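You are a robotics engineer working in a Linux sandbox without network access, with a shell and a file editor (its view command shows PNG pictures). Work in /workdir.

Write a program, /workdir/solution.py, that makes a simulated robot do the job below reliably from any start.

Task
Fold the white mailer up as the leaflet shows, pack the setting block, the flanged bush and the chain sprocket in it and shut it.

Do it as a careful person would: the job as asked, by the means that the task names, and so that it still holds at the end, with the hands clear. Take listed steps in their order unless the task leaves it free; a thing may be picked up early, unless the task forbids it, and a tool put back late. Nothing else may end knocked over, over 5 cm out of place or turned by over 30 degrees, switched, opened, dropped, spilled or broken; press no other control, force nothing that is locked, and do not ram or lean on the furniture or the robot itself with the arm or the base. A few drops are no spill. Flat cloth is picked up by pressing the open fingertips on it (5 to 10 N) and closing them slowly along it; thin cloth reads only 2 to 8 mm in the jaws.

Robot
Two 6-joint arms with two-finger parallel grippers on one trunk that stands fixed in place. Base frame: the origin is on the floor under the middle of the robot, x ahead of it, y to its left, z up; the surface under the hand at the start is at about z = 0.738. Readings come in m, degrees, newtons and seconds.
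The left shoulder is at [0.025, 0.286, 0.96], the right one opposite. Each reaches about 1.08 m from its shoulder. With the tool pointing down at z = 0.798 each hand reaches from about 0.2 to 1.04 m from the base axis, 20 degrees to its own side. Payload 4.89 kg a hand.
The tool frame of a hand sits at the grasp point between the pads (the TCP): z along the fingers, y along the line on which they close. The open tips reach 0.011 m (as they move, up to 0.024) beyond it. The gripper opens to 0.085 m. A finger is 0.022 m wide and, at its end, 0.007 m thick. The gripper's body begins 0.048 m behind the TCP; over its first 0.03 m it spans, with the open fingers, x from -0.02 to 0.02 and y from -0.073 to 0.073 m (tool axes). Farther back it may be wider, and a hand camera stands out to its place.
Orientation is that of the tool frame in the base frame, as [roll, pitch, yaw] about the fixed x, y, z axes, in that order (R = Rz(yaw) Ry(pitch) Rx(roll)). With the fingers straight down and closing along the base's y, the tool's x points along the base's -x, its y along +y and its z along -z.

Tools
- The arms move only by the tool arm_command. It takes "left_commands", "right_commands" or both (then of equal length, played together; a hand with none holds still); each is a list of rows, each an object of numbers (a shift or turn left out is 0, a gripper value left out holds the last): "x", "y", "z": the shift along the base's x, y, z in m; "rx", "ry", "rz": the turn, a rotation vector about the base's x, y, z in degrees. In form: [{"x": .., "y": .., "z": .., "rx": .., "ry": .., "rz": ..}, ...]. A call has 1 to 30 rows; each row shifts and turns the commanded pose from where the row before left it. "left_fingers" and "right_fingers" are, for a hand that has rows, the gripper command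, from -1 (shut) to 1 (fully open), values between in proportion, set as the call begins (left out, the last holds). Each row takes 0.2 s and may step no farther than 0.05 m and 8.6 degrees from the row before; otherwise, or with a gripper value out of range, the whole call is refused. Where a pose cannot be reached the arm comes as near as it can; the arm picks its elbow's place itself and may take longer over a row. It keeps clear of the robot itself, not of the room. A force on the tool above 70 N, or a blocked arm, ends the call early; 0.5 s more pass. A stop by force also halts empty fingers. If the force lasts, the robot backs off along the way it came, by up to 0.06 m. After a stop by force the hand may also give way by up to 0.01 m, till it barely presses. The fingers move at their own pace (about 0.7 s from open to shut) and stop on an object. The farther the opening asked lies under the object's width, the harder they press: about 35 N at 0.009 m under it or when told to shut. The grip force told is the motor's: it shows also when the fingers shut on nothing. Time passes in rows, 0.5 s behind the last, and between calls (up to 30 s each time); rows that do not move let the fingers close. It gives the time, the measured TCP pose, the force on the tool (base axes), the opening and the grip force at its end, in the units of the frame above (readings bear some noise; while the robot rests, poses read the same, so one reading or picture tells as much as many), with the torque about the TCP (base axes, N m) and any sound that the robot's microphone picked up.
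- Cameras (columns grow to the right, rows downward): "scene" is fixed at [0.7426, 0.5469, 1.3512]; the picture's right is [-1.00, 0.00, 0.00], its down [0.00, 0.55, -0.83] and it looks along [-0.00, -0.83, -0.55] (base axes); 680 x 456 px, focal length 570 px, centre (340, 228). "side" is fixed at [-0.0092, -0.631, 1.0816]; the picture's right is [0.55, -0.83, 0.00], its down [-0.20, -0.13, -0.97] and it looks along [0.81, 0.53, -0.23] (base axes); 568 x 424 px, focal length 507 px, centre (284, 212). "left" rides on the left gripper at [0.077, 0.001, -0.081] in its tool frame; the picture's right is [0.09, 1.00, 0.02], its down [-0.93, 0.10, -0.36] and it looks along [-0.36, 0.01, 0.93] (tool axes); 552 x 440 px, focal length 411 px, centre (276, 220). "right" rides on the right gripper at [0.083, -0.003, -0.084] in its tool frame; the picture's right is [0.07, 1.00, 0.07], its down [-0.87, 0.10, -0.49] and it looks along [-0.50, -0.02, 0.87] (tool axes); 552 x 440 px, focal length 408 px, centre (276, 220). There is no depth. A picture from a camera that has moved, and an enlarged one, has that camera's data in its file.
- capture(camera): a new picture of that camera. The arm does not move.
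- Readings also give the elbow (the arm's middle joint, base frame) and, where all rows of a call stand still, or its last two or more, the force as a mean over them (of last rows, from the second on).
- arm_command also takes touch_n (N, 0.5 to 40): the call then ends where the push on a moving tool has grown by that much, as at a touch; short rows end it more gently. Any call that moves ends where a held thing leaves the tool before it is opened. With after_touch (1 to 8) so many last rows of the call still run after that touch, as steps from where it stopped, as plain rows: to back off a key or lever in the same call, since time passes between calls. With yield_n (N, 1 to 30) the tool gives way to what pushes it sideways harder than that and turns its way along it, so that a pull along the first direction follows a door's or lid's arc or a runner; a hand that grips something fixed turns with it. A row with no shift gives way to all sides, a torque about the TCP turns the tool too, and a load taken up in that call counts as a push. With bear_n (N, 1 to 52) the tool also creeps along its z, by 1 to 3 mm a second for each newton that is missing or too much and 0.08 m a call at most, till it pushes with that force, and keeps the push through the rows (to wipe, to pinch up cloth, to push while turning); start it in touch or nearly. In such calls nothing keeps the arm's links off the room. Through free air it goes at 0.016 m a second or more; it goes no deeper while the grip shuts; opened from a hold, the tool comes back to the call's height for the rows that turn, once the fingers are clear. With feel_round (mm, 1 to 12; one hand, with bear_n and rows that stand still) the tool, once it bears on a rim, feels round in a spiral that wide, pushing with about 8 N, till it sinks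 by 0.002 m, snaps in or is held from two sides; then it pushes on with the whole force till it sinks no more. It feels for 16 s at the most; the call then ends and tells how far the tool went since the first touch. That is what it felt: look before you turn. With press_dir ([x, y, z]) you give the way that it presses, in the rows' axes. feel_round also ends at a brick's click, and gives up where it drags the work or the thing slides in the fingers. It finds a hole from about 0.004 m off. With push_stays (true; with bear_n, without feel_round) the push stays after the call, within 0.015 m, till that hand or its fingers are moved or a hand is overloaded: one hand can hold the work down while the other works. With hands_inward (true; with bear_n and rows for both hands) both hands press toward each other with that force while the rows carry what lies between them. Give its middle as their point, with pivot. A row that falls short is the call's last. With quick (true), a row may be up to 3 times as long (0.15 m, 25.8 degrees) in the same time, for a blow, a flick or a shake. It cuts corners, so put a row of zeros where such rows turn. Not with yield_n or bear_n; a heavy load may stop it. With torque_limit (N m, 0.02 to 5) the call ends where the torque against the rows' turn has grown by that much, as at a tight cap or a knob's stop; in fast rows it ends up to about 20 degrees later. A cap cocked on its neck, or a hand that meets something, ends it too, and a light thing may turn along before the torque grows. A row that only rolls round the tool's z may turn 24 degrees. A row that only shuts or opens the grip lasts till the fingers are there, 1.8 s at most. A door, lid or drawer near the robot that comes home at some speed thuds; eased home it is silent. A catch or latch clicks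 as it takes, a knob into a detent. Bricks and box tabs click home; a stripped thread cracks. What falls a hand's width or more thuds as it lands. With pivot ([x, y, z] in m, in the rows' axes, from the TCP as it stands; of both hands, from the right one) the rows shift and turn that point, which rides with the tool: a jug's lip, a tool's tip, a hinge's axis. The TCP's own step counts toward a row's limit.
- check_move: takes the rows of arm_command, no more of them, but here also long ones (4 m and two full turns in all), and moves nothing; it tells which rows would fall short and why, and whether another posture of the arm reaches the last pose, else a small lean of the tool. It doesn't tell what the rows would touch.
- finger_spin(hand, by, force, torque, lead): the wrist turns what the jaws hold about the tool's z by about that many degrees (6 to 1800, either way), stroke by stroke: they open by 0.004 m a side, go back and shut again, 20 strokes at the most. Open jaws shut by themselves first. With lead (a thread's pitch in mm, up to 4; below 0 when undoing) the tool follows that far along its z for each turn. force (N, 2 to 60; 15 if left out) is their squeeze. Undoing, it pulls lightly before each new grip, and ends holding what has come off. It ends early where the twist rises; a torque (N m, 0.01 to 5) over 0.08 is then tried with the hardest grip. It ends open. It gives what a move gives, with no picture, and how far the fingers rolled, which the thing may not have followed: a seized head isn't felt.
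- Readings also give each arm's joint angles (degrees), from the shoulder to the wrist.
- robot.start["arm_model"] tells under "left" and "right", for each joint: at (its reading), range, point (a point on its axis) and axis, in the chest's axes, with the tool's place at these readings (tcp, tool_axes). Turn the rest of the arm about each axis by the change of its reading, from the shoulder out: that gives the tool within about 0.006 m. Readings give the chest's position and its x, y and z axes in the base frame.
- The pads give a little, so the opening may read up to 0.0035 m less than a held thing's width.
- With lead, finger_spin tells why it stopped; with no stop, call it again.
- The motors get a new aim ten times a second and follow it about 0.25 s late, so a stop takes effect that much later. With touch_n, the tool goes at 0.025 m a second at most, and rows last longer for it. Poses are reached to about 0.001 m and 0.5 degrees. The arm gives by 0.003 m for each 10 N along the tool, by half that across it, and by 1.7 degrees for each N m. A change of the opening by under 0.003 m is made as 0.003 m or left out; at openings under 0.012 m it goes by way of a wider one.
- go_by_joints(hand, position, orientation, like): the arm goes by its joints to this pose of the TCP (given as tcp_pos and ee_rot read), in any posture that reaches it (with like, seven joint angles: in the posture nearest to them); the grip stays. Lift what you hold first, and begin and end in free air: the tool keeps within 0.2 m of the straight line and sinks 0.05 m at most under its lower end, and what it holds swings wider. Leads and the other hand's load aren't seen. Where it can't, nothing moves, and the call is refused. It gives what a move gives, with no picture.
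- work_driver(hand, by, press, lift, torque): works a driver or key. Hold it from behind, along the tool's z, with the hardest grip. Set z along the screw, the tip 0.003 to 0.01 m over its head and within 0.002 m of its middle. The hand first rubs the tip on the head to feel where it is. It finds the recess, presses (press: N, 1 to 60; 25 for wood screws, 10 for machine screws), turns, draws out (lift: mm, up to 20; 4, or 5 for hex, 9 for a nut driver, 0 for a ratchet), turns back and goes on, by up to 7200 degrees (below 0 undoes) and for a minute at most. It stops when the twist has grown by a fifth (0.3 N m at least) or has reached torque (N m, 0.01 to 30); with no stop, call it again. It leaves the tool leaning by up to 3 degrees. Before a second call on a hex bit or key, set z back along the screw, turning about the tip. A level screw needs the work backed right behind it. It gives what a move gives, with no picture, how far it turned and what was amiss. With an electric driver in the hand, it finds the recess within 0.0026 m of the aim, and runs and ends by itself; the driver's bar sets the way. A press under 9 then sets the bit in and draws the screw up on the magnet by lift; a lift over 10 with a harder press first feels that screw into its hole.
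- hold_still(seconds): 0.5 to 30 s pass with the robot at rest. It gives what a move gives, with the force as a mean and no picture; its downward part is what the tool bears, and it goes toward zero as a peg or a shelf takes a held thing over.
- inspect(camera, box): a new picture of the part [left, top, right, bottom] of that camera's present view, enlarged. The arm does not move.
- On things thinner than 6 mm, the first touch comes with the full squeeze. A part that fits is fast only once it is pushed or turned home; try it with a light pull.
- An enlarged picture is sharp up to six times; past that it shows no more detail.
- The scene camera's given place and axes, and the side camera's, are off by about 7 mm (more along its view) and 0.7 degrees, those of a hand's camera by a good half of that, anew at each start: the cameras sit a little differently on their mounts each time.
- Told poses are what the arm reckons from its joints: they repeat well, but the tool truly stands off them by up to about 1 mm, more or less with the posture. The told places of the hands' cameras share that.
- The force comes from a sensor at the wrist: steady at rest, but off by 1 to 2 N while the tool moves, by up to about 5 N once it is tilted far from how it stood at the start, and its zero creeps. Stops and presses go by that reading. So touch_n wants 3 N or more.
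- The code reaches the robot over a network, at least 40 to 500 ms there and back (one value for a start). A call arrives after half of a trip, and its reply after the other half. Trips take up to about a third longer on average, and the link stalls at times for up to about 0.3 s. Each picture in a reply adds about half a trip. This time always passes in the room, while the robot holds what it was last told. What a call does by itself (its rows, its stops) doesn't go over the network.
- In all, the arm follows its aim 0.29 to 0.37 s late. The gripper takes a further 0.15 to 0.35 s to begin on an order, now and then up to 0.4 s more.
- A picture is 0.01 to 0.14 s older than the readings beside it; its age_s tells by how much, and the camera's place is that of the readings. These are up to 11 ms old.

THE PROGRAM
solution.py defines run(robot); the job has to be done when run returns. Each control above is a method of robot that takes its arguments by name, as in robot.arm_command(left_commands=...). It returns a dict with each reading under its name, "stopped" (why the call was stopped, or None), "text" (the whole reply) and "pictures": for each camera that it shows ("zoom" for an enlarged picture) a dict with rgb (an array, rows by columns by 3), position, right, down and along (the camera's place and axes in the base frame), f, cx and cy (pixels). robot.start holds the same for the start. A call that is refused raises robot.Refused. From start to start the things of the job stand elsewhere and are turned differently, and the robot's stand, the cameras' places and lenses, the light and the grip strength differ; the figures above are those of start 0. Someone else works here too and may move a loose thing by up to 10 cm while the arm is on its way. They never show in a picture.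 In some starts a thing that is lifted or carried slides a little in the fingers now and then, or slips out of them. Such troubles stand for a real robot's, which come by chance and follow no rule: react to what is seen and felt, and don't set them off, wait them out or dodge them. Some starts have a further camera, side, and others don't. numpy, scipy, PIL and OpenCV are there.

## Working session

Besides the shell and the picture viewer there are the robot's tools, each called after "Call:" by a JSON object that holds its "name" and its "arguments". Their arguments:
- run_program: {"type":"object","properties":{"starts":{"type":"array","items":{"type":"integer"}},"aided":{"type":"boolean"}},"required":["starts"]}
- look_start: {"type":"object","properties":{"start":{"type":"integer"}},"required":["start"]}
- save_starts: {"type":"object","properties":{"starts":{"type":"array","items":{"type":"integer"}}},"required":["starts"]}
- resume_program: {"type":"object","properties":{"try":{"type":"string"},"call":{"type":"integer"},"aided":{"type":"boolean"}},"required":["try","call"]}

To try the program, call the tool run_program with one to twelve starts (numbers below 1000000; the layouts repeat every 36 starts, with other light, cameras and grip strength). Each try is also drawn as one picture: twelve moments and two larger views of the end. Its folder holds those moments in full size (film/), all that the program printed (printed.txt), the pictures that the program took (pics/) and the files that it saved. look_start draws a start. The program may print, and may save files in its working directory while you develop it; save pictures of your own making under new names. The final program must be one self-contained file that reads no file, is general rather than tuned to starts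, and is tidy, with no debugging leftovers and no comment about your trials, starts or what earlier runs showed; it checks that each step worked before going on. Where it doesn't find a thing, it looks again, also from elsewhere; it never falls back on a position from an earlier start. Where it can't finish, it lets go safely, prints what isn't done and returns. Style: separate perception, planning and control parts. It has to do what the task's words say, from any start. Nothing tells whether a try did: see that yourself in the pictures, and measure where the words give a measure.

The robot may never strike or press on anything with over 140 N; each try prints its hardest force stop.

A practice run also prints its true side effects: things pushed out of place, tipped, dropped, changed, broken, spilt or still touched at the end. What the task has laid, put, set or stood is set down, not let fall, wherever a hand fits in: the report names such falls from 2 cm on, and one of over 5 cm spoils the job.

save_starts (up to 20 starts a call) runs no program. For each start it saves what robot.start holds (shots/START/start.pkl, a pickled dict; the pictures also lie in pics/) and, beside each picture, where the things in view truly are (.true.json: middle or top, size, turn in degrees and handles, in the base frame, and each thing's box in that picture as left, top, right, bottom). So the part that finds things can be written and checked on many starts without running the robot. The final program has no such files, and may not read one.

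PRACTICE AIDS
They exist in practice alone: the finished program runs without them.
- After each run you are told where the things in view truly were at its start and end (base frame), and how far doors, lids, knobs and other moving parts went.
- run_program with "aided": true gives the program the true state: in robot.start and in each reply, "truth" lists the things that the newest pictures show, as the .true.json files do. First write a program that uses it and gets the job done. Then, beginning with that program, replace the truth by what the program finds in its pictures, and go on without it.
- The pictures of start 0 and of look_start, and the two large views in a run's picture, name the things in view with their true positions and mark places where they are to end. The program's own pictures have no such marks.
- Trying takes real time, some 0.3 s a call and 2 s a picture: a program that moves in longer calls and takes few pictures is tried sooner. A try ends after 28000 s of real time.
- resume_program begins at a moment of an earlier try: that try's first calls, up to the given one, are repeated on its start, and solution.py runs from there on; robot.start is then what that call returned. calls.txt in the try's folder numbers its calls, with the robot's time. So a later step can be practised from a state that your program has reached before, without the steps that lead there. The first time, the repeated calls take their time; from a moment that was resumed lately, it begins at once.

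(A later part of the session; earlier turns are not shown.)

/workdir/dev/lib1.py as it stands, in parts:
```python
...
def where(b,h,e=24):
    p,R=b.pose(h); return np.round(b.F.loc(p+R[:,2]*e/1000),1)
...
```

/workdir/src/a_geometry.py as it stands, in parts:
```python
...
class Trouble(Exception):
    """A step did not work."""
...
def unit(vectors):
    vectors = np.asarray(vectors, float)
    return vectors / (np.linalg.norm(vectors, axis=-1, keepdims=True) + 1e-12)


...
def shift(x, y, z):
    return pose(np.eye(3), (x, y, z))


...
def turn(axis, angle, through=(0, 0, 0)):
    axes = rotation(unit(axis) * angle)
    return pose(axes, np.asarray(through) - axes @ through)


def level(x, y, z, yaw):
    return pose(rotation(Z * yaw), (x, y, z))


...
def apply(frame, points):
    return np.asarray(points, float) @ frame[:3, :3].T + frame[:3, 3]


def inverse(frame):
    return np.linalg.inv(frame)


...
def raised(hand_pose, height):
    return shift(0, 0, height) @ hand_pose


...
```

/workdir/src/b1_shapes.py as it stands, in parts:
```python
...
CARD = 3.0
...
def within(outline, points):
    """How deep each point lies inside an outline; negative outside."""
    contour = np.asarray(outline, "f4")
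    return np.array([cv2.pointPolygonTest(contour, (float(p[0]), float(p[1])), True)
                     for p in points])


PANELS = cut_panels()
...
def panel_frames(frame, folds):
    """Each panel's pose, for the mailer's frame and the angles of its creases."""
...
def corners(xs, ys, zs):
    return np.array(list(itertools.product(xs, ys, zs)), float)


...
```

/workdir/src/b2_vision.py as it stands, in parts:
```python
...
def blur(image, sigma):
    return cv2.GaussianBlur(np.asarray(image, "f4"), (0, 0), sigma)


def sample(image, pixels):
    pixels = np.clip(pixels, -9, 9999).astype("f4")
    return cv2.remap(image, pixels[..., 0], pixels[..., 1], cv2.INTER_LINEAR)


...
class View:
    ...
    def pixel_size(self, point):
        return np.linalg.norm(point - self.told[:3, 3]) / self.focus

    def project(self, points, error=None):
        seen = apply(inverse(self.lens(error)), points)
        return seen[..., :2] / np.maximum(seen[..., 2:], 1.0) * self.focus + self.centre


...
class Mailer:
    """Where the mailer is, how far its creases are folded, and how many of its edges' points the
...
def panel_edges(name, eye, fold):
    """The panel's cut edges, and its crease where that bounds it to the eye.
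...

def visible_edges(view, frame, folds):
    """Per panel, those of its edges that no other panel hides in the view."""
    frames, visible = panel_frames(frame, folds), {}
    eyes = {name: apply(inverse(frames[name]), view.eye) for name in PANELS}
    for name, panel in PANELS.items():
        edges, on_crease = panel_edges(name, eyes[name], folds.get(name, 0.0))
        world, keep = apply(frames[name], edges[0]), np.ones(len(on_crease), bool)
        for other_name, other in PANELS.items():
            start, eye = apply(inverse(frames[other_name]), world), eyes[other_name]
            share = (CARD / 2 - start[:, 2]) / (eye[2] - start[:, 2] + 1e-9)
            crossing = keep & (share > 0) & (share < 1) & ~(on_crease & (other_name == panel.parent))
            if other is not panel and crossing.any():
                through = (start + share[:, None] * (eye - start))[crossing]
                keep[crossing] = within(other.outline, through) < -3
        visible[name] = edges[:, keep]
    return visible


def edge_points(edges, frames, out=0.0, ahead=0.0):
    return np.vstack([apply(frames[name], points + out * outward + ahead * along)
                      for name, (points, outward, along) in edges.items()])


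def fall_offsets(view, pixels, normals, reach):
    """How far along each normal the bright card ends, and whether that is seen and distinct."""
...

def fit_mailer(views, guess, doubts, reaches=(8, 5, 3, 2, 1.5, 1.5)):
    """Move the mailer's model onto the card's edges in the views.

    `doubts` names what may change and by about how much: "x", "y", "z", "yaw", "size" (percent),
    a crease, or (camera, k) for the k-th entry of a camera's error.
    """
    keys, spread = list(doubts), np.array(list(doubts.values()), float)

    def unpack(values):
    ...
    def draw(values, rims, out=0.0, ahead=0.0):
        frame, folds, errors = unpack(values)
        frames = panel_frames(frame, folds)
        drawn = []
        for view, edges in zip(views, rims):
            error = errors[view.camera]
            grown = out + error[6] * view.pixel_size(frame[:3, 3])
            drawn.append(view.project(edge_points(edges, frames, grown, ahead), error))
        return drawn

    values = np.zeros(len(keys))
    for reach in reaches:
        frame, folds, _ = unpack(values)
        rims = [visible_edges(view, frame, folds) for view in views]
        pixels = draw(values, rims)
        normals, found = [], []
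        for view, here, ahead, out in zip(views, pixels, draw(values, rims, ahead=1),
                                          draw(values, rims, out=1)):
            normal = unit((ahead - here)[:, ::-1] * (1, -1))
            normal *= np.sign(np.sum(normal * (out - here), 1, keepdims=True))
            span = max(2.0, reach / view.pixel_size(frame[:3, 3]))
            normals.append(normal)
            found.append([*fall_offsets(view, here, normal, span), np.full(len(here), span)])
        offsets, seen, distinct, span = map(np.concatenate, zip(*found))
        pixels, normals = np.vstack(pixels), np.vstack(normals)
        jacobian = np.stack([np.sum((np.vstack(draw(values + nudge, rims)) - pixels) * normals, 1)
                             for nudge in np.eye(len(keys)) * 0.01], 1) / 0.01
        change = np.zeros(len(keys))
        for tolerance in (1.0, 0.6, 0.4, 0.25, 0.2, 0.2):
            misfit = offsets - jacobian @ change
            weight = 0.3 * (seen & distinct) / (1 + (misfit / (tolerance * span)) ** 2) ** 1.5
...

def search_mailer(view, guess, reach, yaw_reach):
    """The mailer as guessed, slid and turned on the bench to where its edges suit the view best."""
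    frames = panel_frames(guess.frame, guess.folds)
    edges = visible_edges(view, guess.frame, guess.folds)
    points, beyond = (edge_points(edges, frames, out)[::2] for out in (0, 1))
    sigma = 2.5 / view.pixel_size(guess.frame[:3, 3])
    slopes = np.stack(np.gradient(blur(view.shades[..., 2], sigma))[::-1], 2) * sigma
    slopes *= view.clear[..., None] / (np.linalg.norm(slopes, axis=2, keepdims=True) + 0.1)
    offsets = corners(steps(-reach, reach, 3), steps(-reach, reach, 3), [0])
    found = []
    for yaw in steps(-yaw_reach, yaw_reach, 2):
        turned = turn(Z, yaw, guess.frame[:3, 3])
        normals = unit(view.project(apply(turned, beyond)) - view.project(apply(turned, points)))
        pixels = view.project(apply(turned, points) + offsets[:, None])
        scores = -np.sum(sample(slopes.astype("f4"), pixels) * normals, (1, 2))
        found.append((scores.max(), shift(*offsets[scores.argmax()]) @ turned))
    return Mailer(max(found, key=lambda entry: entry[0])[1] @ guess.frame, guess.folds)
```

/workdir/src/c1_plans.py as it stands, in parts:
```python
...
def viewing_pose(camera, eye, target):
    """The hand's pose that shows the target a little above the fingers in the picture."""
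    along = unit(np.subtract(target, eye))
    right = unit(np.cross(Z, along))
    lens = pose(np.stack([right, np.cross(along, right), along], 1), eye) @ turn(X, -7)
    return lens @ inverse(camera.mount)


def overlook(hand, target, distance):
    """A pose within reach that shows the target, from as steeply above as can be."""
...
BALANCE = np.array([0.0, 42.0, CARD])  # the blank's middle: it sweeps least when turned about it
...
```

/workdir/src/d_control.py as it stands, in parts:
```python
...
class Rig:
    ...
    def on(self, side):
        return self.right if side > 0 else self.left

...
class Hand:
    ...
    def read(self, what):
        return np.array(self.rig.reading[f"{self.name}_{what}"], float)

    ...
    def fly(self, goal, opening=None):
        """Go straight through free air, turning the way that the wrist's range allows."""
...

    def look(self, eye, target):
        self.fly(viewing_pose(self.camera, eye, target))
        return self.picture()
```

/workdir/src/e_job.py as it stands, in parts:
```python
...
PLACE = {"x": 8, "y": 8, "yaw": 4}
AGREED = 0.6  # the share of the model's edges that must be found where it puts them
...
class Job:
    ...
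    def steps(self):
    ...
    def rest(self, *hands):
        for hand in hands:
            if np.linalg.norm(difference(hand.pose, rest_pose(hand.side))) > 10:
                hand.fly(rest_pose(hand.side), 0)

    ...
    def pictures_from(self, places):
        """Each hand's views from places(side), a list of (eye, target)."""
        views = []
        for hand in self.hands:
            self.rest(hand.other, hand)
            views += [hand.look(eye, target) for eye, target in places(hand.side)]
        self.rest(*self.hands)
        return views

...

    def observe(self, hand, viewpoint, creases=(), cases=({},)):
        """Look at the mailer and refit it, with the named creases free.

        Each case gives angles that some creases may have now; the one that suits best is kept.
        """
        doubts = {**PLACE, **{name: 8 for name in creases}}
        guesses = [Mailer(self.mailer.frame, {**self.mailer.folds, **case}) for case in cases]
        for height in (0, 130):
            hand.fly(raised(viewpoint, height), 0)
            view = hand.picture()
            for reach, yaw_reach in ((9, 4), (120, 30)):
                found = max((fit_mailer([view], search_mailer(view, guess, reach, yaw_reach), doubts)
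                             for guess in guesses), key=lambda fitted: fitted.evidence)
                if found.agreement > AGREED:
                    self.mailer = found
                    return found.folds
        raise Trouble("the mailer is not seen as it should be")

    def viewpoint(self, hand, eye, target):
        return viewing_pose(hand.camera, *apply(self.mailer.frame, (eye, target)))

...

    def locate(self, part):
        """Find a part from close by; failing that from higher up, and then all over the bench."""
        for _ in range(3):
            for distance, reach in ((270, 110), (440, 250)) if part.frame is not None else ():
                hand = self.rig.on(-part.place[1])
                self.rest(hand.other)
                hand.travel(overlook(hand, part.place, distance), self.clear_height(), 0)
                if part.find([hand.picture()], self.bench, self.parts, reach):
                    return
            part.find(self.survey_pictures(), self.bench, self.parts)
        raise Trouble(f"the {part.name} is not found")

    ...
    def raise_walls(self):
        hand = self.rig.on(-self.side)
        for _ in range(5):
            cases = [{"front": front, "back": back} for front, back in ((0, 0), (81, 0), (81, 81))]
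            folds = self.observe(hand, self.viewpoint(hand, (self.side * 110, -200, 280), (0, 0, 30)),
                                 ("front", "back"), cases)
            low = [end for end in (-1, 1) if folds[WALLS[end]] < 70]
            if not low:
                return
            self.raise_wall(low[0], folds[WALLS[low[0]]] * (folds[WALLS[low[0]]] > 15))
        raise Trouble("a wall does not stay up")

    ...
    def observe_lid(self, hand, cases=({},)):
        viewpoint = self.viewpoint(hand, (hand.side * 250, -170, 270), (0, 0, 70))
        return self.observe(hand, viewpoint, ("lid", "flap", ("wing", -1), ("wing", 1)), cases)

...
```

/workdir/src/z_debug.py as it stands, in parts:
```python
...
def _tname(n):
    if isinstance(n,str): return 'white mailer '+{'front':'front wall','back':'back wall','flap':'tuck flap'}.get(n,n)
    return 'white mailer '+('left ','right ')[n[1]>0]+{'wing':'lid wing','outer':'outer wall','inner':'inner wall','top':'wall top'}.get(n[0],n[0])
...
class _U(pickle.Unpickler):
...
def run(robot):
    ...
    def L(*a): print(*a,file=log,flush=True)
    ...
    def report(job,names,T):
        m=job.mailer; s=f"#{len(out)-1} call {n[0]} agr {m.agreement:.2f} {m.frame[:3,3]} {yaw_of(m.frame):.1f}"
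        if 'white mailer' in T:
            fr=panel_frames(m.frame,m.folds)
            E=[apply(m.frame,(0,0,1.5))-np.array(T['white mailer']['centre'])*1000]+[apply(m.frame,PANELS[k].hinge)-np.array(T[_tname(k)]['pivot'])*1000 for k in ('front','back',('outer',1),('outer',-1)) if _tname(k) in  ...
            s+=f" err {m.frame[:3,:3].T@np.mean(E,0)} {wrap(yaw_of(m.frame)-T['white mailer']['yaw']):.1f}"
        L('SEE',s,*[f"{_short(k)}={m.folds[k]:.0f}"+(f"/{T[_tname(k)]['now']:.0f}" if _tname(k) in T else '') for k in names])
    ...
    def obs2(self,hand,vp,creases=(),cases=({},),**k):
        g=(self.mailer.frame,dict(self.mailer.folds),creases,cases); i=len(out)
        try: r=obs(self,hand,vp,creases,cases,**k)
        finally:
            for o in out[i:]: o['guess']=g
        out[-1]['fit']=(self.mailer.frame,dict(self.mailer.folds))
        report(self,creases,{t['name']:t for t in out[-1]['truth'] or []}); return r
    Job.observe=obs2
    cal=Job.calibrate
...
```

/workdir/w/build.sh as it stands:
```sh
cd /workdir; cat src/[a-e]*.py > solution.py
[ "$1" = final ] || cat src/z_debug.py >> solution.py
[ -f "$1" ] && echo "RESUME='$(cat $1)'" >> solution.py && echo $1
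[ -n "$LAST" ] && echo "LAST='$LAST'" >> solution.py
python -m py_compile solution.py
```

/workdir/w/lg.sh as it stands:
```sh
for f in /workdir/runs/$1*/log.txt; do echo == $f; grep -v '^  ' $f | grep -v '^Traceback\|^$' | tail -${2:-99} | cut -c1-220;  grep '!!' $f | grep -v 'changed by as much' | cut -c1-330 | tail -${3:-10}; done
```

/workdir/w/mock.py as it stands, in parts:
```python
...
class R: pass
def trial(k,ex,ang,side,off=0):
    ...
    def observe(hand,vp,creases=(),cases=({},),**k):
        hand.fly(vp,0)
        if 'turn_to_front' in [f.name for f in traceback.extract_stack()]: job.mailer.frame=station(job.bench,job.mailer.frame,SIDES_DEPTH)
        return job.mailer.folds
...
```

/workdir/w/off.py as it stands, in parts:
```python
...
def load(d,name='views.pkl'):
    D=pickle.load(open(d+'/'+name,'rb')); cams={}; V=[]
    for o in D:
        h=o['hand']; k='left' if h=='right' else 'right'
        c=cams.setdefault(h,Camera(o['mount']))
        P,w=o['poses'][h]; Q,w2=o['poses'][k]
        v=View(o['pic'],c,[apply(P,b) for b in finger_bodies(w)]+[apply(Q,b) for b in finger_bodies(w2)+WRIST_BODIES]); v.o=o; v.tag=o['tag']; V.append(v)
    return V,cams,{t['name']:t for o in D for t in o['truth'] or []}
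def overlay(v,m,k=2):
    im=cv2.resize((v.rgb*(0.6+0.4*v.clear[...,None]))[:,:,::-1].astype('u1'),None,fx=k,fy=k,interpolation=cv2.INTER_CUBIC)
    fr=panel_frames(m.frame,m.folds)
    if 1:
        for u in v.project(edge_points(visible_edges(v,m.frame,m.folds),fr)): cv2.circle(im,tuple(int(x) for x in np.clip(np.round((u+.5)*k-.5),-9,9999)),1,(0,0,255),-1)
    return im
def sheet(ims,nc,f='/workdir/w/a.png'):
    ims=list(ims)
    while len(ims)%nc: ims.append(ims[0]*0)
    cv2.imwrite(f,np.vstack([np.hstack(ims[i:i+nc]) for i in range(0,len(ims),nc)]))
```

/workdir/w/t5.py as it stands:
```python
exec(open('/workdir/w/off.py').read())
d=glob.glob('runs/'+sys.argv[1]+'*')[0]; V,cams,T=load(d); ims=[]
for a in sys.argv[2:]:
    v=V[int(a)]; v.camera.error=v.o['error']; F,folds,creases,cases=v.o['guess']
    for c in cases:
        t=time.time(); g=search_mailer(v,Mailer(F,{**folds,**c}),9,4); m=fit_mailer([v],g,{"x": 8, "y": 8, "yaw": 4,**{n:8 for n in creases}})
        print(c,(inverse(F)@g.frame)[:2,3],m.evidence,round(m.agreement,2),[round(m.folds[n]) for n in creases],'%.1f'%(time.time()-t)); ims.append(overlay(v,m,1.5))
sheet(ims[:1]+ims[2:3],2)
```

View /workdir/w/a.png

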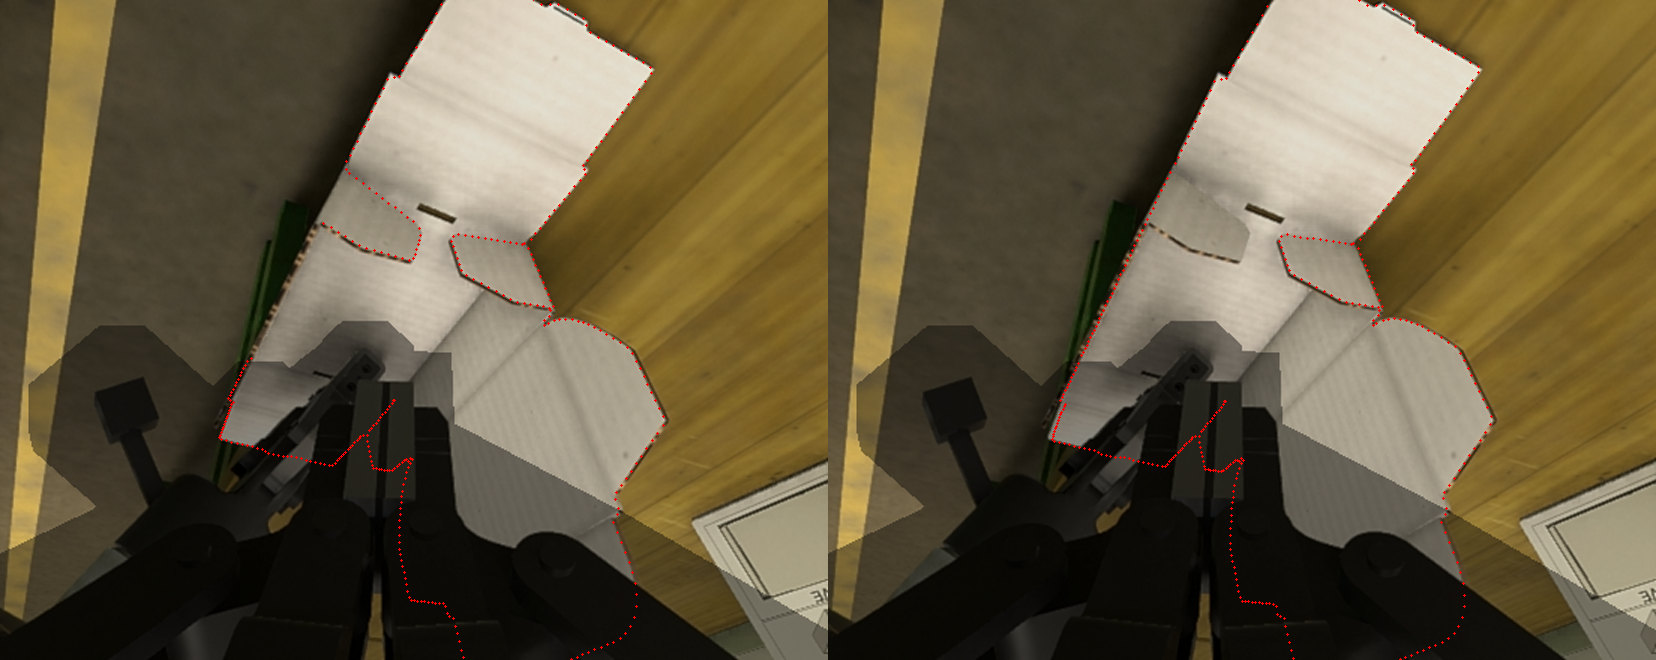

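```bash
cd /workdir && python - <<'E'
p='src/b2_vision.py'; s=open(p).read()
old=s[s.index("def visible_edges"):s.index("def fit_mailer")]
s=s.replace(old,'''class Edges:
    """Those edges of the mailer that no panel hides in a view; `on_card` where one lies behind."""

    def __init__(self, view, frame, folds):
        frames, self.of_panel, on_card = panel_frames(frame, folds), {}, []
        eyes = {name: apply(inverse(frames[name]), view.eye) for name in PANELS}
        for name, panel in PANELS.items():
            edges, on_crease = panel_edges(name, eyes[name], folds.get(name, 0.0))
            hidden, backed_up = np.zeros((2, len(on_crease)), bool)
            for other in PANELS.keys() - {name}:
                start, eye = apply(inverse(frames[other]) @ frames[name], edges[0]), eyes[other]
                share = (CARD / 2 - start[:, 2]) / (eye[2] - start[:, 2] + 1e-9)
                depth = within(PANELS[other].outline, start + share[:, None] * (eye - start))
                depth[on_crease & (other == panel.parent)] = -np.inf
                hidden |= (depth > -3) & (share > 0) & (share < 1)
                backed_up |= (depth > 0) & (share < 0)
            self.of_panel[name] = edges[:, ~hidden]
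            on_card.append(backed_up[~hidden])
        self.on_card = np.concatenate(on_card)

    def points(self, frames, out=0.0, ahead=0.0):
        return np.vstack([apply(frames[name], points + out * outward + ahead * along)
                          for name, (points, outward, along) in self.of_panel.items()])


def edge_offsets(view, pixels, normals, on_card, reach):
    """How far along each normal the card ends, whether that counts, and whether it is distinct.

    The card is brighter than all else; against other card an edge may go either way, or not show.
    """
    offsets = np.arange(-np.ceil(reach) - 1.5, np.ceil(reach) + 1.6, 0.5)
    line = pixels[:, None] + offsets[None, :, None] * normals[:, None]
    across = normals[:, None, ::-1] * (1.2, -1.2)
    profile = sum(sample(view.blue, line + k * across) for k in (-1, 0, 1)) / 3
    fall, offsets = profile[:, :-4] - profile[:, 4:], offsets[2:-2]
    fall[on_card] = np.maximum(fall, -0.6 * fall)[on_card]
    best = 1 + np.argmax((fall * np.exp(-0.5 * (offsets / reach) ** 2))[:, 1:-1], 1)
    rows = np.arange(len(best))
    before, top, after = (fall[rows, best + k] for k in (-1, 0, 1))
    fine = np.clip(0.5 * (after - before) / np.maximum(2 * top - before - after, 1e-3), -1, 1)
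    distinct = top > 4 + np.where(on_card, 0.07, 0.12) * profile[rows, best]
    counts = (sample(view.clear, line).min(1) > 0.99) & (distinct | ~on_card)
    return offsets[best] + 0.5 * fine, counts, distinct


''')
s=s.replace("edge_points(edges, frames, grown, ahead)","edges.points(frames, grown, ahead)")
s=s.replace("visible_edges(view, frame, folds)","Edges(view, frame, folds)")
s=s.replace("            found.append([*fall_offsets(view, here, normal, span), np.full(len(here), span)])","            found.append([*edge_offsets(view, here, normal, edges.on_card, span),\n                          np.full(len(here), span)])")
old=s[s.index("def search_mailer"):]
s=s.replace(old,'''def search_mailer(views, guess, reach, yaw_reach):
    """The mailer as guessed, slid and turned on the bench to where its edges suit the views best."""
    frames = panel_frames(guess.frame, guess.folds)
    turns = [turn(Z, yaw, guess.frame[:3, 3]) for yaw in steps(-yaw_reach, yaw_reach, 2)]
    offsets = corners(steps(-reach, reach, 3), steps(-reach, reach, 3), [0])
    scores = np.zeros((len(turns), len(offsets)))
    for view in views:
        edges = Edges(view, guess.frame, guess.folds)
        points, beyond = (edges.points(frames, out)[~edges.on_card][::2] for out in (0, 1))
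        sigma = 2.5 / view.pixel_size(guess.frame[:3, 3])
        slopes = np.stack(np.gradient(blur(view.shades[..., 2], sigma))[::-1], 2) * sigma
        slopes *= view.clear[..., None] / (np.linalg.norm(slopes, axis=2, keepdims=True) + 0.1)
        for score, turned in zip(scores, turns):
            normals = unit(view.project(apply(turned, beyond)) - view.project(apply(turned, points)))
            pixels = view.project(apply(turned, points) + offsets[:, None])
            score -= np.sum(sample(slopes.astype("f4"), pixels) * normals, (1, 2))
    best_turn, best_offset = np.unravel_index(np.argmax(scores), scores.shape)
    return Mailer(shift(*offsets[best_offset]) @ turns[best_turn] @ guess.frame, guess.folds)


''')
open(p,'w').write(s)
p='src/e_job.py'; s=open(p).read()
old=s[s.index("    def observe(self"):s.index("    def locate(self")]
s=s.replace(old,'''    def observe(self, hand, viewpoints, creases=(), cases=({},)):
        """Look at the mailer and refit it, with the named creases free.

        Each case gives angles that some creases may have now; the one that suits best is kept.
        """
        doubts = {**PLACE, **{name: 8 for name in creases}}
        guesses = [Mailer(self.mailer.frame, {**self.mailer.folds, **case}) for case in cases]
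        for height in (0, 90):
            views = [hand.look(raised(viewpoint, height)) for viewpoint in viewpoints]
            for reach, yaw_reach in ((9, 4), (120, 30)):
                found = max((fit_mailer(views, search_mailer(views, guess, reach, yaw_reach), doubts)
                             for guess in guesses), key=lambda fitted: fitted.evidence)
                if found.agreement > AGREED:
                    self.mailer = found
                    return found.folds
        raise Trouble("the mailer is not seen as it should be")

    def viewpoints(self, hand, eyes, target):
        """Poses that show a point from the eyes; all are given as if on the mailer's right."""
        target, *eyes = apply(self.mailer.frame, np.array([target, *eyes]) * (hand.side, 1, 1))
        return [viewing_pose(hand.camera, eye, target) for eye in eyes]

    def observe_blank(self):
        middle = apply(self.mailer.frame, BALANCE)
        hand = self.rig.on(-middle[1])
        self.rest(hand.other)
        self.observe(hand, [overlook(hand, middle, 420)])

    def observe_from(self, side, creases=(), cases=({},)):
        hand = self.rig.on(side)
        viewpoints = self.viewpoints(hand, [(200, -190, 250), (270, -5, 240)], (70, -10, 30))
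        return self.observe(hand, viewpoints, ("front", "back", *creases), cases)

''')
s=s.replace("views += [hand.look(eye, target) for eye, target in places(hand.side)]","views += [hand.look(viewing_pose(hand.camera, *place)) for place in places(hand.side)]")
s=s.replace('''self.observe(hand, self.viewpoint(hand, (self.side * 110, -200, 280), (0, 0, 30)),
                                 ("front", "back"), cases)''','''self.observe(hand, viewpoints, ("front", "back"), cases)''')
s=s.replace('''            folds = self.observe(hand, viewpoints, ("front", "back"), cases)''','''            viewpoints = self.viewpoints(hand, [(-110, -200, 280), (-10, -230, 250)], (0, 0, 30))
            folds = self.observe(hand, viewpoints, ("front", "back"), cases)''')
s=s.replace('''        viewpoint = self.viewpoint(hand, (hand.side * 250, -170, 270), (0, 0, 70))
        return self.observe(hand, viewpoint, (''','''        viewpoints = self.viewpoints(hand, [(250, -150, 270), (30, -250, 300)], (0, 0, 70))
        return self.observe(hand, viewpoints, (''')
open(p,'w').write(s)
p='src/d_control.py'; s=open(p).read()
s=s.replace('''    def look(self, eye, target):
        self.fly(viewing_pose(self.camera, eye, target))''','''    def look(self, viewpoint):
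        self.fly(viewpoint, 0)''')
open(p,'w').write(s)
p='src/z_debug.py'; s=open(p).read()
s=s.replace('''        try: r=obs(self,hand,vp,creases,cases,**k)
        finally:
            for o in out[i:]: o['guess']=g
        out[-1]['fit']=(self.mailer.frame,dict(self.mailer.folds))
        report(self,creases,{t['name']:t for t in out[-1]['truth'] or []}); return r
''','''        try: obs(self,hand,vp,creases,cases,**k)
        except Trouble as t:
            if 'not seen' not in str(t) or not out[-1]['truth']: raise
            L('NOT SEEN')
        finally:
            for o in out[i:]: o['guess']=g
        for o in out[i:]: o['fit']=(self.mailer.frame,dict(self.mailer.folds))
        T={t['name']:t for o in out[i:] for t in o['truth'] or []}; report(self,creases,T); m=self.mailer
        if 'white mailer' in T:
            c=np.array(T['white mailer']['centre'])*1000
            if np.linalg.norm((c-m.frame[:3,3])[:2])>3.5: L('FIXED place'); m.frame=level(*c[:2],m.frame[2,3],T['white mailer']['yaw'])
            for q in creases:
                if _tname(q) in T and abs(T[_tname(q)]['now']-m.folds[q])>10: L('FIXED',q); m.folds[q]=T[_tname(q)]['now']
        return m.folds
''')
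open(p,'w').write(s)
p='w/off.py'; s=open(p).read()
s=s.replace("edge_points(visible_edges(v,m.frame,m.folds),fr)","Edges(v,m.frame,m.folds).points(fr)")
open(p,'w').write(s)
p='w/mock.py'; s=open(p).read()
s=s.replace("hand.fly(vp,0)","[hand.fly(x,0) for x in vp]")
open(p,'w').write(s)
open('w/t5.py','w').write('''exec(open('/workdir/w/off.py').read())
d=glob.glob('runs/'+sys.argv[1]+'*')[0]; V,cams,T=load(d); ims=[]
vs=[V[int(a)] for a in sys.argv[2:]]; v=vs[0]; v.camera.error=v.o['error']; F,folds,creases,cases=v.o['guess']; R=[]
for c in cases:
    t=time.time(); g=search_mailer(vs,Mailer(F,{**folds,**c}),9,4); m=fit_mailer(vs,g,{"x": 8, "y": 8, "yaw": 4,**{n:8 for n in creases}})
    print(list(c.values()),(inverse(F)@m.frame)[:2,3],m.evidence,round(m.agreement,2),[round(m.folds[n]) for n in creases],'%.1f'%(time.time()-t)); R.append(m)
m=max(R,key=lambda m:m.evidence); sheet([overlay(v,m,1.3) for v in vs],2)
''')
E
python w/t5.py 049 3; python - <<'E'
exec(open('/workdir/w/mock.py').read())
for k,ex,ang in ((0,583,-15),(28,583,15),(4,625,-15),(9,625,15),(0,600,1),(28,600,-1)): trial(k,ex,ang,-int(np.sign(ang)))
E
sh w/build.sh runs/048_start28/state_fold_sides_214.txt
```

```text
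0 583 -15 1 0
28 583 15 -1 0
4 625 -15 1 0
9 625 15 -1 0
0 600 1 -1 0
28 600 -1 1 0
runs/048_start28/state_fold_sides_214.txtTraceback (most recent call last):
  File "/workdir/w/t5.py", line 5, in <module>
    t=time.time(); g=search_mailer(vs,Mailer(F,{**folds,**c}),9,4); m=fit_mailer(vs,g,{"x": 8, "y": 8, "yaw": 4,**{n:8 for n in creases}})
                                                                      ~~~~~~~~~~^^^^^^^^^^^^^^^^^^^^^^^^^^^^^^^^^^^^^^^^^^^^^^^^^^^^^^^^^^
  File "src", line 466, in fit_mailer
NameError: name 'edges' is not defined. Did you mean: 'Edges'?
```

```bash
cd /workdir && python - <<'E'
p='src/b2_vision.py'; s=open(p).read()
s=s.replace('''        for view, here, ahead, out in zip(views, pixels, draw(values, rims, ahead=1),
                                          draw(values, rims, out=1)):''','''        for view, edges, here, ahead, out in zip(views, rims, pixels, draw(values, rims, ahead=1),
                                                 draw(values, rims, out=1)):''')
open(p,'w').write(s)
E
python w/t5.py 049 3; sh w/build.sh runs/048_start28/state_fold_sides_214.txt
```

```text
[97, 97] [-0.58  0.61] 145 0.96 [78, 77, 100, 94] 0.1
[97, 0] [-0.61  0.85] 76 0.76 [78, 77, 99, 0] 0.1
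[0, 97] [-0.27  2.08] 146 0.91 [80, 77, 0, 95] 0.1
[0, 0] [-0.35  2.15] 79 0.74 [80, 77, 0, 0] 0.1
runs/048_start28/state_fold_sides_214.txt
```

Call:
{"name": "resume_program", "arguments": {"try": "048_start28", "call": 214, "aided": true}}

```text
start 28: the program ran to its end; ended at 648 s after 79 calls; force stops 0; side effects: spares box is still touched; spares box left front ear is still touched; spares box left back ear is still touched; spares box left side is still touched; picture: runs/050_start28/film.png
truly, at the start (base frame, m): white mailer middle [0.739, -0.076, 0.746], turned -87.0 degrees; setting block middle [0.897, 0.148, 0.754], turned -17.0 degrees; white mailer inside top [0.743, -0.076, 0.747], turned -87.0 degrees; flanged bush middle [0.927, -0.371, 0.754], turned -156.0 degrees; chain sprocket middle [0.758, 0.278, 0.755], turned 176.0 degrees; white mailer right inner wall middle [0.747, -0.238, 0.746], turned to 0.0 degrees (shut 90.0, open 0.0); white mailer right front ear middle [0.67, -0.182, 0.746], turned to -0.0 degrees (shut 90.0, open 0.0); white mailer right wall top middle [0.746, -0.211, 0.746], turned to -0.0 degrees (shut 90.0, open 0.0); white mailer right outer wall middle [0.744, -0.184, 0.746], turned to -0.0 degrees (shut 90.0, open 0.0); white mailer left front ear middle [0.659, 0.022, 0.746], turned to -0.0 degrees (shut 90.0, open 0.0); white mailer left inner wall middle [0.73, 0.087, 0.746], turned to 0.0 degrees (shut 90.0, open 0.0); white mailer left wall top middle [0.731, 0.06, 0.746], turned to -0.0 degrees (shut 90.0, open 0.0); white mailer right back ear middle [0.819, -0.174, 0.746], turned to 0.0 degrees (shut 90.0, open 0.0); white mailer left outer wall middle [0.733, 0.032,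 0.746], turned to -0.0 degrees (shut 90.0, open 0.0); white mailer front wall middle [0.663, -0.08, 0.746], turned to 0.0 degrees (shut 90.0, open 0.0); white mailer left back ear middle [0.808, 0.03, 0.746], turned to 0.0 degrees (shut 90.0, open 0.0)
truly, at the end (base frame, m): white mailer middle [0.621, -0.005, 0.746], turned -100.0 degrees; setting block middle [0.908, 0.225, 0.754], turned -76.0 degrees; white mailer inside top [0.625, -0.006, 0.748], turned -100.0 degrees; flanged bush middle [0.927, -0.371, 0.754], turned -156.0 degrees; chain sprocket middle [0.806, 0.327, 0.755], turned 176.0 degrees; white mailer left front ear middle [0.607, 0.079, 0.769], turned to 89.1 degrees (shut 90.0, open 0.0); white mailer left back ear middle [0.663, 0.069, 0.768], turned to 89.1 degrees (shut 90.0, open 0.0); white mailer left outer wall middle [0.64, 0.101, 0.746], turned to 0.2 degrees (shut 90.0, open 0.0); white mailer right inner wall middle [0.603, -0.098, 0.803], turned to 76.4 degrees (shut 90.0, open 0.0); white mailer right lid wing middle [0.653, -0.101, 0.847], turned to -1.2 degrees (shut 90.0, open 0.0); white mailer left wall top middle [0.645, 0.129, 0.746], turned to 0.2 degrees (shut 90.0, open 0.0); white mailer right wall top middle [0.6, -0.117, 0.789], turned to 22.5 degrees (shut 90.0, open 0.0); white mailer right front ear middle [0.577, -0.078, 0.769], turned to 90.0 degrees (shut 90.0, open 0.0); white mailer right outer wall middle [0.603, -0.102, 0.766], turned to 51.8 degrees (shut 90.0, open 0.0); white mailer right back ear middle [0.634, -0.089, 0.769], turned to 89.9 degrees (shut 90.0, open 0.0); white mailer left inner wall middle [0.65, 0.155, 0.746], turned to 0.1 degrees (shut 90.0, open 0.0)
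truly, parts that move: white mailer right inner wall turns from 90 (shut) to 0 (open) degrees: 0 at the start, 0 to 138.5 on the way, 76.4 at the end; white mailer right front ear turns from 90 (shut) to 0 (open) degrees: -0 at the start, -1.5 to 167.1 on the way, 90 at the end; white mailer right wall top turns from 90 (shut) to 0 (open) degrees: -0 at the start, -0 to 50 on the way, 22.5 at the end; white mailer right outer wall turns from 90 (shut) to 0 (open) degrees: -0 at the start, -1.7 to 90.7 on the way, 51.8 at the end; white mailer left front ear turns from 90 (shut) to 0 (open) degrees: -0 at the start, -1.2 to 163.3 on the way, 89.1 at the end; white mailer left inner wall turns from 90 (shut) to 0 (open) degrees: 0 at the start, 0 to 0.1 on the way, 0.1 at the end; white mailer left wall top turns from 90 (shut) to 0 (open) degrees: -0 at the start, -0 to 0.2 on the way, 0.2 at the end; white mailer right back ear turns from 90 (shut) to 0 (open) degrees: 0 at the start, -0.2 to 167.6 on the way, 89.9 at the end
at call 293 ['fold_sides', 'roll_side']
Stopped: a side wall's tab did not click home. Not done: fold in the ears and roll the side walls over them; pack the parts; fold the lid's wings and flap; shut the lid.
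```

```bash
cd /workdir; sh w/lg.sh 050
```

```text
== /workdir/runs/050_start28/log.txt
STEP fold_sides call 214
SEE #1 call 224 agr 0.83 [616.7  -3.3 745.1] -100.9 err [-0.4  0.1  0.6] 0.1 front=85/82 back=76/76
SEE #3 call 232 agr 0.82 [617.   -3.5 745.1] -100.8 err [ 0.2 -0.1  0.6] 0.2 front=85/82 back=76/76
SEE #5 call 250 agr 0.89 [617.5  -3.3 745.1] -100.6 err [0.  0.1 0.6] 0.4 front=80/77 back=76/76 lfear=96/95 lbear=96/95
SEE #7 call 262 agr 0.92 [621.   -3.5 745.1] -101.0 err [-0.5  1.4  0.6] 0.0 front=93/91 back=93/93
SEE #9 call 280 agr 0.89 [621.8  -3.4 745.1] -101.1 err [-0.5  1.2  0.6] -0.1 front=93/91 back=92/93 rfear=99/97 rbear=98/97
<run_path>.Trouble: a side wall's tab did not click home
BENCH [599.8   0.  745.1] -10.8
```

```bash
cd /workdir && grep -E 'hold_ears|roll_side' runs/050_start28/log.txt | grep '^   [0-9]' | cut -c1-150; sed -n 125,175p dev/lib1.py | cut -c1-240; cat dev/e12.py | cut -c1-240
```

```text
   251 565.7 hold_ears l [-76.9   7.5  85.1] e[ 0.1 -0.1  0.3] F[-0.3 -1.8  0.5] w35.9
   252 567.2 hold_ears l [-80.2   7.   22. ] e[-0.2 -0.6  0.2] F[-0.2 -2.4  1. ] w35.9
   253 568.2 hold_ears l [-79.3   7.9  21.7] e[ 0.7  0.3 -0.1] F[-0.6 -1.3  0.9] w35.9
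   254 569.9 hold_ears l [-79.5   8.6  22.1] e[0.5 0.9 0.3] F[ 0.5 -1.4  1.1] w3.2
   255 573.3 hold_ears bear_n l [-79.1   5.8   7.9] e[  0.9  -1.8 -14. ] F[ -4.6 -15.6  35.5] w2.9
   256 575.2 hold_ears bear_n l [-79.2   6.2   8.1] e[-0.1  0.4  0.2] F[-0.7 -7.5 11.6] w2.9
   281 624.7 roll_side r [218.9 -42.6  34.5] e[-0.1 -0.6  0.2] F[-1.2  1.7  0.7] w0.0
   282 627.6 roll_side r [133.3  -8.2  71. ] e[ 0.6 -0.7 -0.1] F[ 0.3  1.1 -0.4] w0.0
   283 629.2 roll_side r [133.4  -7.8  71.2] e[ 0.8 -0.3  0.1] F[-0.1  1.6  0. ] w50.0
   284 634.1 roll_side r [84.3 -7.5 23.7] e[-0.1 -0.1  1.3] F[-1.2 -0.   3.5] w51.1
   285 635.8 roll_side r [79.1 -6.1 18.9] e[-1.  -0.1 -0.1] F[-5.1  0.9 -0.1] w30.4
   286 637.8 roll_side r [80.2 -6.2 19. ] e[ 0.2 -0.2 -0. ] F[-0.4  0.7  0. ] w14.8
   287 639.5 roll_side r [81.3 -6.5 21.3] e[ 1.3 -0.5 -0.7] F[ 2.1 -0.1 -1.9] w10.4
   288 641.1 roll_side r [80.4 -5.5 22. ] e[ 0.4  0.5 -0. ] F[0.  0.  0.9] w60.0
   289 642.2 roll_side r [80.8 -6.3 69.4] e[ 0.8 -0.3 -0.6] F[-0.1  0.6  0.3] w60.0
   290 643.7 roll_side r [80.6 -5.5 69.9] e[ 0.6  0.5 -0.1] F[0.4 0.3 0.3] w0.0
   291 644.7 roll_side r [77.9 -6.5 59.7] e[-0.1 -0.5  0.7] F[0.3 0.4 1.4] w0.0
   292 647.0 roll_side bear_n r [77.1 -6.5 56.4] e[-0.9 -0.5 -2.6] F[ 0.3 -1.5 14.6] w0.0
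   293 647.9 roll_side r [78.2 -6.4 75.5] e[ 1.1  0.1 -5.8] F[-0.5  0.4  0.5] w0.0
        go(b,h,[E(x) for x in range(0,141,10)]); look(b,(sx*70,0,30),0.1,'e140',cam)
        go(b,h,[at(F,(sx*58,sy*49,33),(-sx*.866,0,-.5),x=(0,0,-1),off=(-11,0,24))],**fingers(h,8)); b.robot.hold_still(seconds=3); look(b,(sx*70,0,30),0.1,'pinch',cam)
        go(b,h,[E(140)]*4,**fingers(h,44)); go(b,h,[E(100),out(E(100),.06)]); look(b,(sx*70,0,30),0.1,'rest',cam)
def sidepose(F,sx,x,z,t,w=50,face=1):
    # point on the tip of the inner finger: face=1 its back, face=0 its pad
    R=F.R@tool((-sx*cs(t)[1],0,-cs(t)[0]),x=(0,-1,0)); s=np.sign(R[:,1]@F.v(-sx,0,0.01))
    return F.p(sx*x,0,z)-R@A(0,s*(w/2+7*face),ext(w))/1000,R
def carry(b,h,F,G,xs):
    P=lambda H,z:at(H,(0,-54,z),(0,0,-1),x=(xs,0,0))
    fly(b,h,P(F,150),**fingers(h,40)); go(b,h,[P(F,22)]); print(b.r[h+'_joint angles']); b.grip(h,0)
    d=(yaw(G)-yaw(F)+180)%360-180
    go(b,h,[P(Frame(F.c+(G.c-F.c)*t,yaw(F)+d*t),22) for t in np.linspace(0,1,20)[1:]]); b.settle(**{h:1}); print(b.r[h+'_joint angles'])
    b.grip(h,.03); go(b,h,[P(G,150)])
def leave(b,h,d=.13):
    sync(b,h); P=b.cmd[h]; go(b,h,[(P[0]+A(0,0,.015),P[1]),(P[0]+A(0,0,.015)-P[1][:,2]*d,P[1])])
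def sidewall(b,h,F,sx,cam='side'):
    def S(x,z,t,y=0,**k):
        P=about(F,sidepose(F,sx,x,z,t,**k),(sx*x,0,z),(1,0,0),12*np.interp(t,[35,55],[1,0])); return P[0]+F.v(0,min(y,-8)/1000,0),P[1]
    go(b,h,[b.rel(h,F.v(sx*.07,0,.04))]); fly(b,h,S(215,40,55,-42,w=0),**fingers(h,0)); go(b,h,[S(205,-12,55,-42,w=0),S(174,-12,55,-42,w=0)]); print(b.r[h+'_joint angles'])
    def up(a,w=0): c,s=cs(a); return S(83+87*c+1.5*s,1.5+87*s-1.5*c,np.interp(a,[35,90],[55,35]),np.interp(a,[20,60],[-42,0]),w=w)
    go(b,h,[up(a) for a in range(0,61,10)]); look(b,(sx*100,0,50),0.13,'u60',cam)
    b.grip(h,.05); look(b,(sx*100,0,50),0.13,'open',cam)
    def roll(p):
        c,s=cs(p); c2,s2=cs(p/2)
        return S(83-6*s2-33*s+1.5*c,51.5+6*c2+33*c+1.5*s,np.interp(p,[0,100],[35,0]),face=np.interp(p,[70,110],[1,0]))
    for a0,a1 in ((0,90),(90,150)):
        go(b,h,[roll(a) for a in np.linspace(a0,a1,10)]); look(b,(sx*70,0,50),0.11,'r%d'%a1,cam)
def earhold(b,h,F,sx,n=12,cam='side'):
    c,s=cs(35); P=lambda z,x=80:at(F,(sx*x,-3,z),(0,s,-c),x=(0,-1,0),off=(0,0,5.5))
    go(b,h,[b.rel(h,A(0,0,.07))]); fly(b,h,P(100,77),**fingers(h,36)); print(b.r[h+'_joint angles']); go(b,h,[P(37,77),P(37)]); b.settle(**{h:1}); b.grip(h,0.0015); look(b,(sx*70,0,30),0.1,'eh',cam)
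    press(b,h,34,14); print(where(b,h,5.5)); sync(b,h); press(b,h,n,6); look(b,(sx*70,0,30),0.1,'eh2',cam); print(where(b,h,5.5))
def click(b,h,F,sx,cam='side'):
    P=lambda z,x=80:at(F,(sx*x,-6,z),(0,.21,-1),x=(0,-1,0))
    for w in (26,14,5):
        go(b,h,[P(24)]*5,**fingers(h,w)); look(b,(sx*70,0,30),0.08,'p',cam)
    sync(b,h); go(b,h,[b.cmd[h]]*8,bear_n=10,push_stays=True); look(b,(sx*70,0,30),0.08,'n',cam)
def wallgrip(F,sx,z,x=80): return at(F,(sx*x,-6,z),(0,.21,-1),x=(0,-1,0))
def click(b,h,F,sx,cam='side'):
    P=lambda z,x=80:wallgrip(F,sx,z,x)
    def rep(n): look(b,(sx*70,0,30),0.08,n,cam); print('   ',b.r[h+'_gripper_width'],where(b,h))
    for w,z in ((30,19),(0,19),(0,22)):
        go(b,h,[P(z)]*5,**fingers(h,w)); rep('p')
    b.grip(h,.06); rep('o'); go(b,h,[P(70)]); b.grip(h,0); go(b,h,[P(59,78)])
    press(b,h,15,8); rep('n'); print({k:v for k,v in b.r.items() if not k.startswith(('left','right','text','chest','truth'))})
    sync(b,h); go(b,h,[P(70)])
def wallhold(b,h,F,sx):
    P=lambda z,x=80:wallgrip(F,sx,z,x)
    b.grip(h,.03); go(b,h,[P(24)]); b.settle(**{h:1}); b.grip(h,0); press(b,h,10)
def sidetool(F,sx,c,t,off=(0,0,24)): return at(F,c,(-sx*cs(t)[1],0,-cs(t)[0]),x=(sx,0,0),off=off)
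def back(P,d): return P[0]-P[1][:,2]*d,P[1]
def shift(F,P,x,y,z): return P[0]+F.v(x,y,z)/1000,P[1]
def run(robot):
    b=Bot(robot)
    F=refit(b,cam='side')
    go(b,'right',[wallgrip(F,1,70)]); wallhold(b,'right',F,1)
    h='left'; press(b,h,2); sync(b,h); b.grip(h,.025); leave(b,h,.06); F=refit(b,cam='side'); look(b)
    sidewall(b,h,F,-1,'scene'); click(b,h,F,-1,'scene')
    go(b,h,[b.rel(h,F.v(-.15,0,.1))]); F=refit(b); look(b,name='e',cam='scene')
    h='right'; press(b,h,2); sync(b,h); go(b,h,[b.rel(h,F.v(0,.06,0))]); b.grip(h,.03); go(b,h,[b.rel(h,A(0,0,.07)),b.rel(h,F.v(.15,0,.17))]); F=refit(b); look(b,name='e',cam='scene'); look(b,name='e')
```

View /workdir/runs/050_start28/film.png

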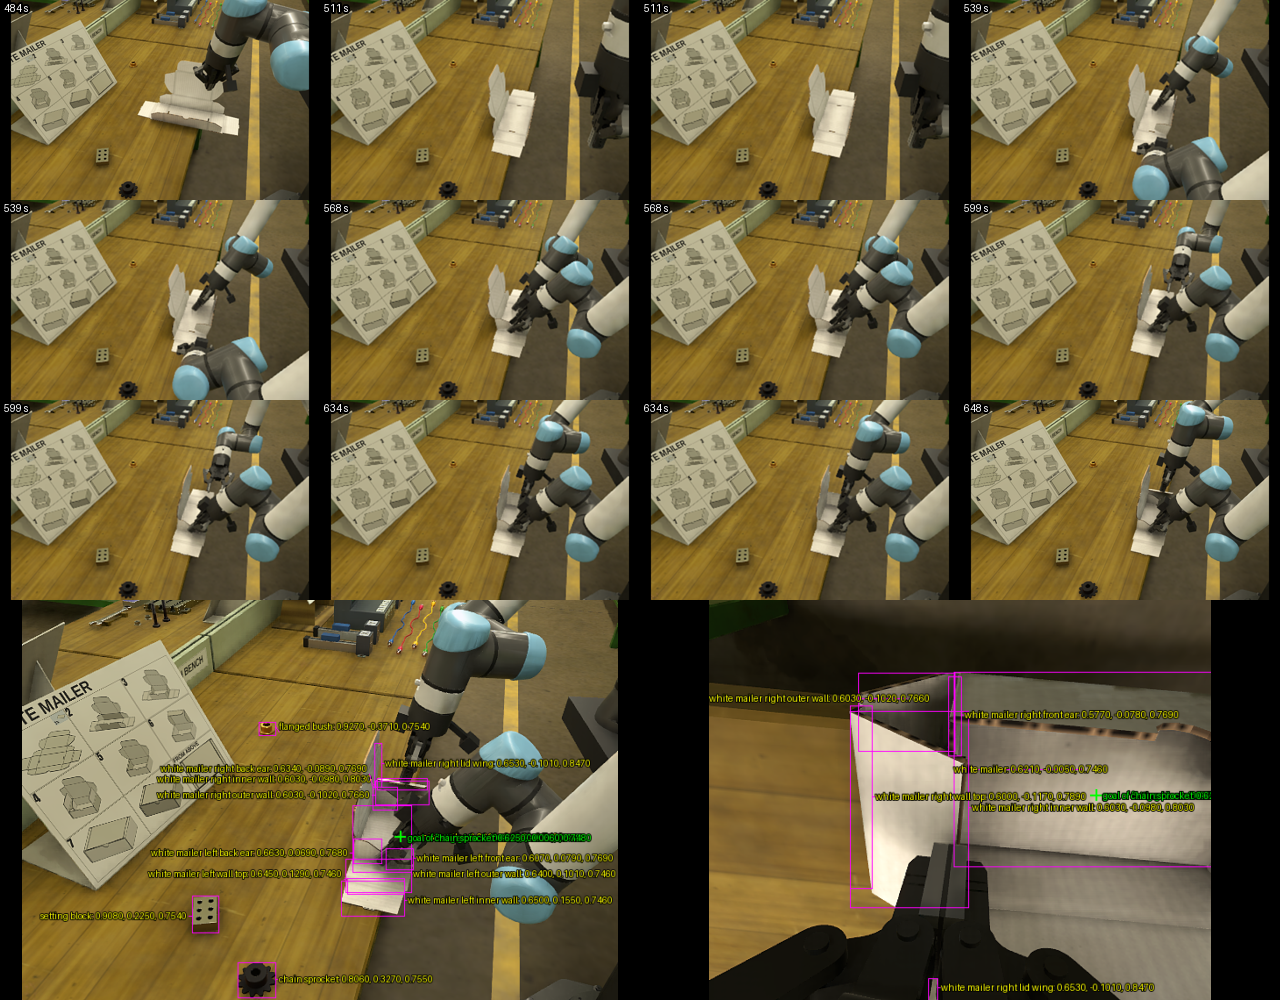

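```bash
cd /workdir && grep -l "click" runs/0[0-4]*/printed.txt; for r in $(grep -l "click" runs/0[0-4]*/printed.txt | tail -2); do echo == $r; grep -A22 r90 $r | cut -c1-230 | grep -v "^{" | head -17; done; sed -n 1,20p dev/e11.py | cut -c1-200
```

```text
runs/037_start28/printed.txt
runs/038_start28/printed.txt
== runs/037_start28/printed.txt
== runs/038_start28/printed.txt
def run(robot):
    b=Bot(robot)
    F=refit(b,cam='scene')
    earhold(b,'left',F,-1,cam='scene')
    leave(b,'right'); F=refit(b,cam='side'); look(b,name='h')
    ears(b,'right',F,1)
    sidewall(b,'right',F,1)
    click(b,'right',F,1)
    h='right'; sync(b,h); b.grip(h,.05); look(b,(70,0,30),0.08,'up')
```

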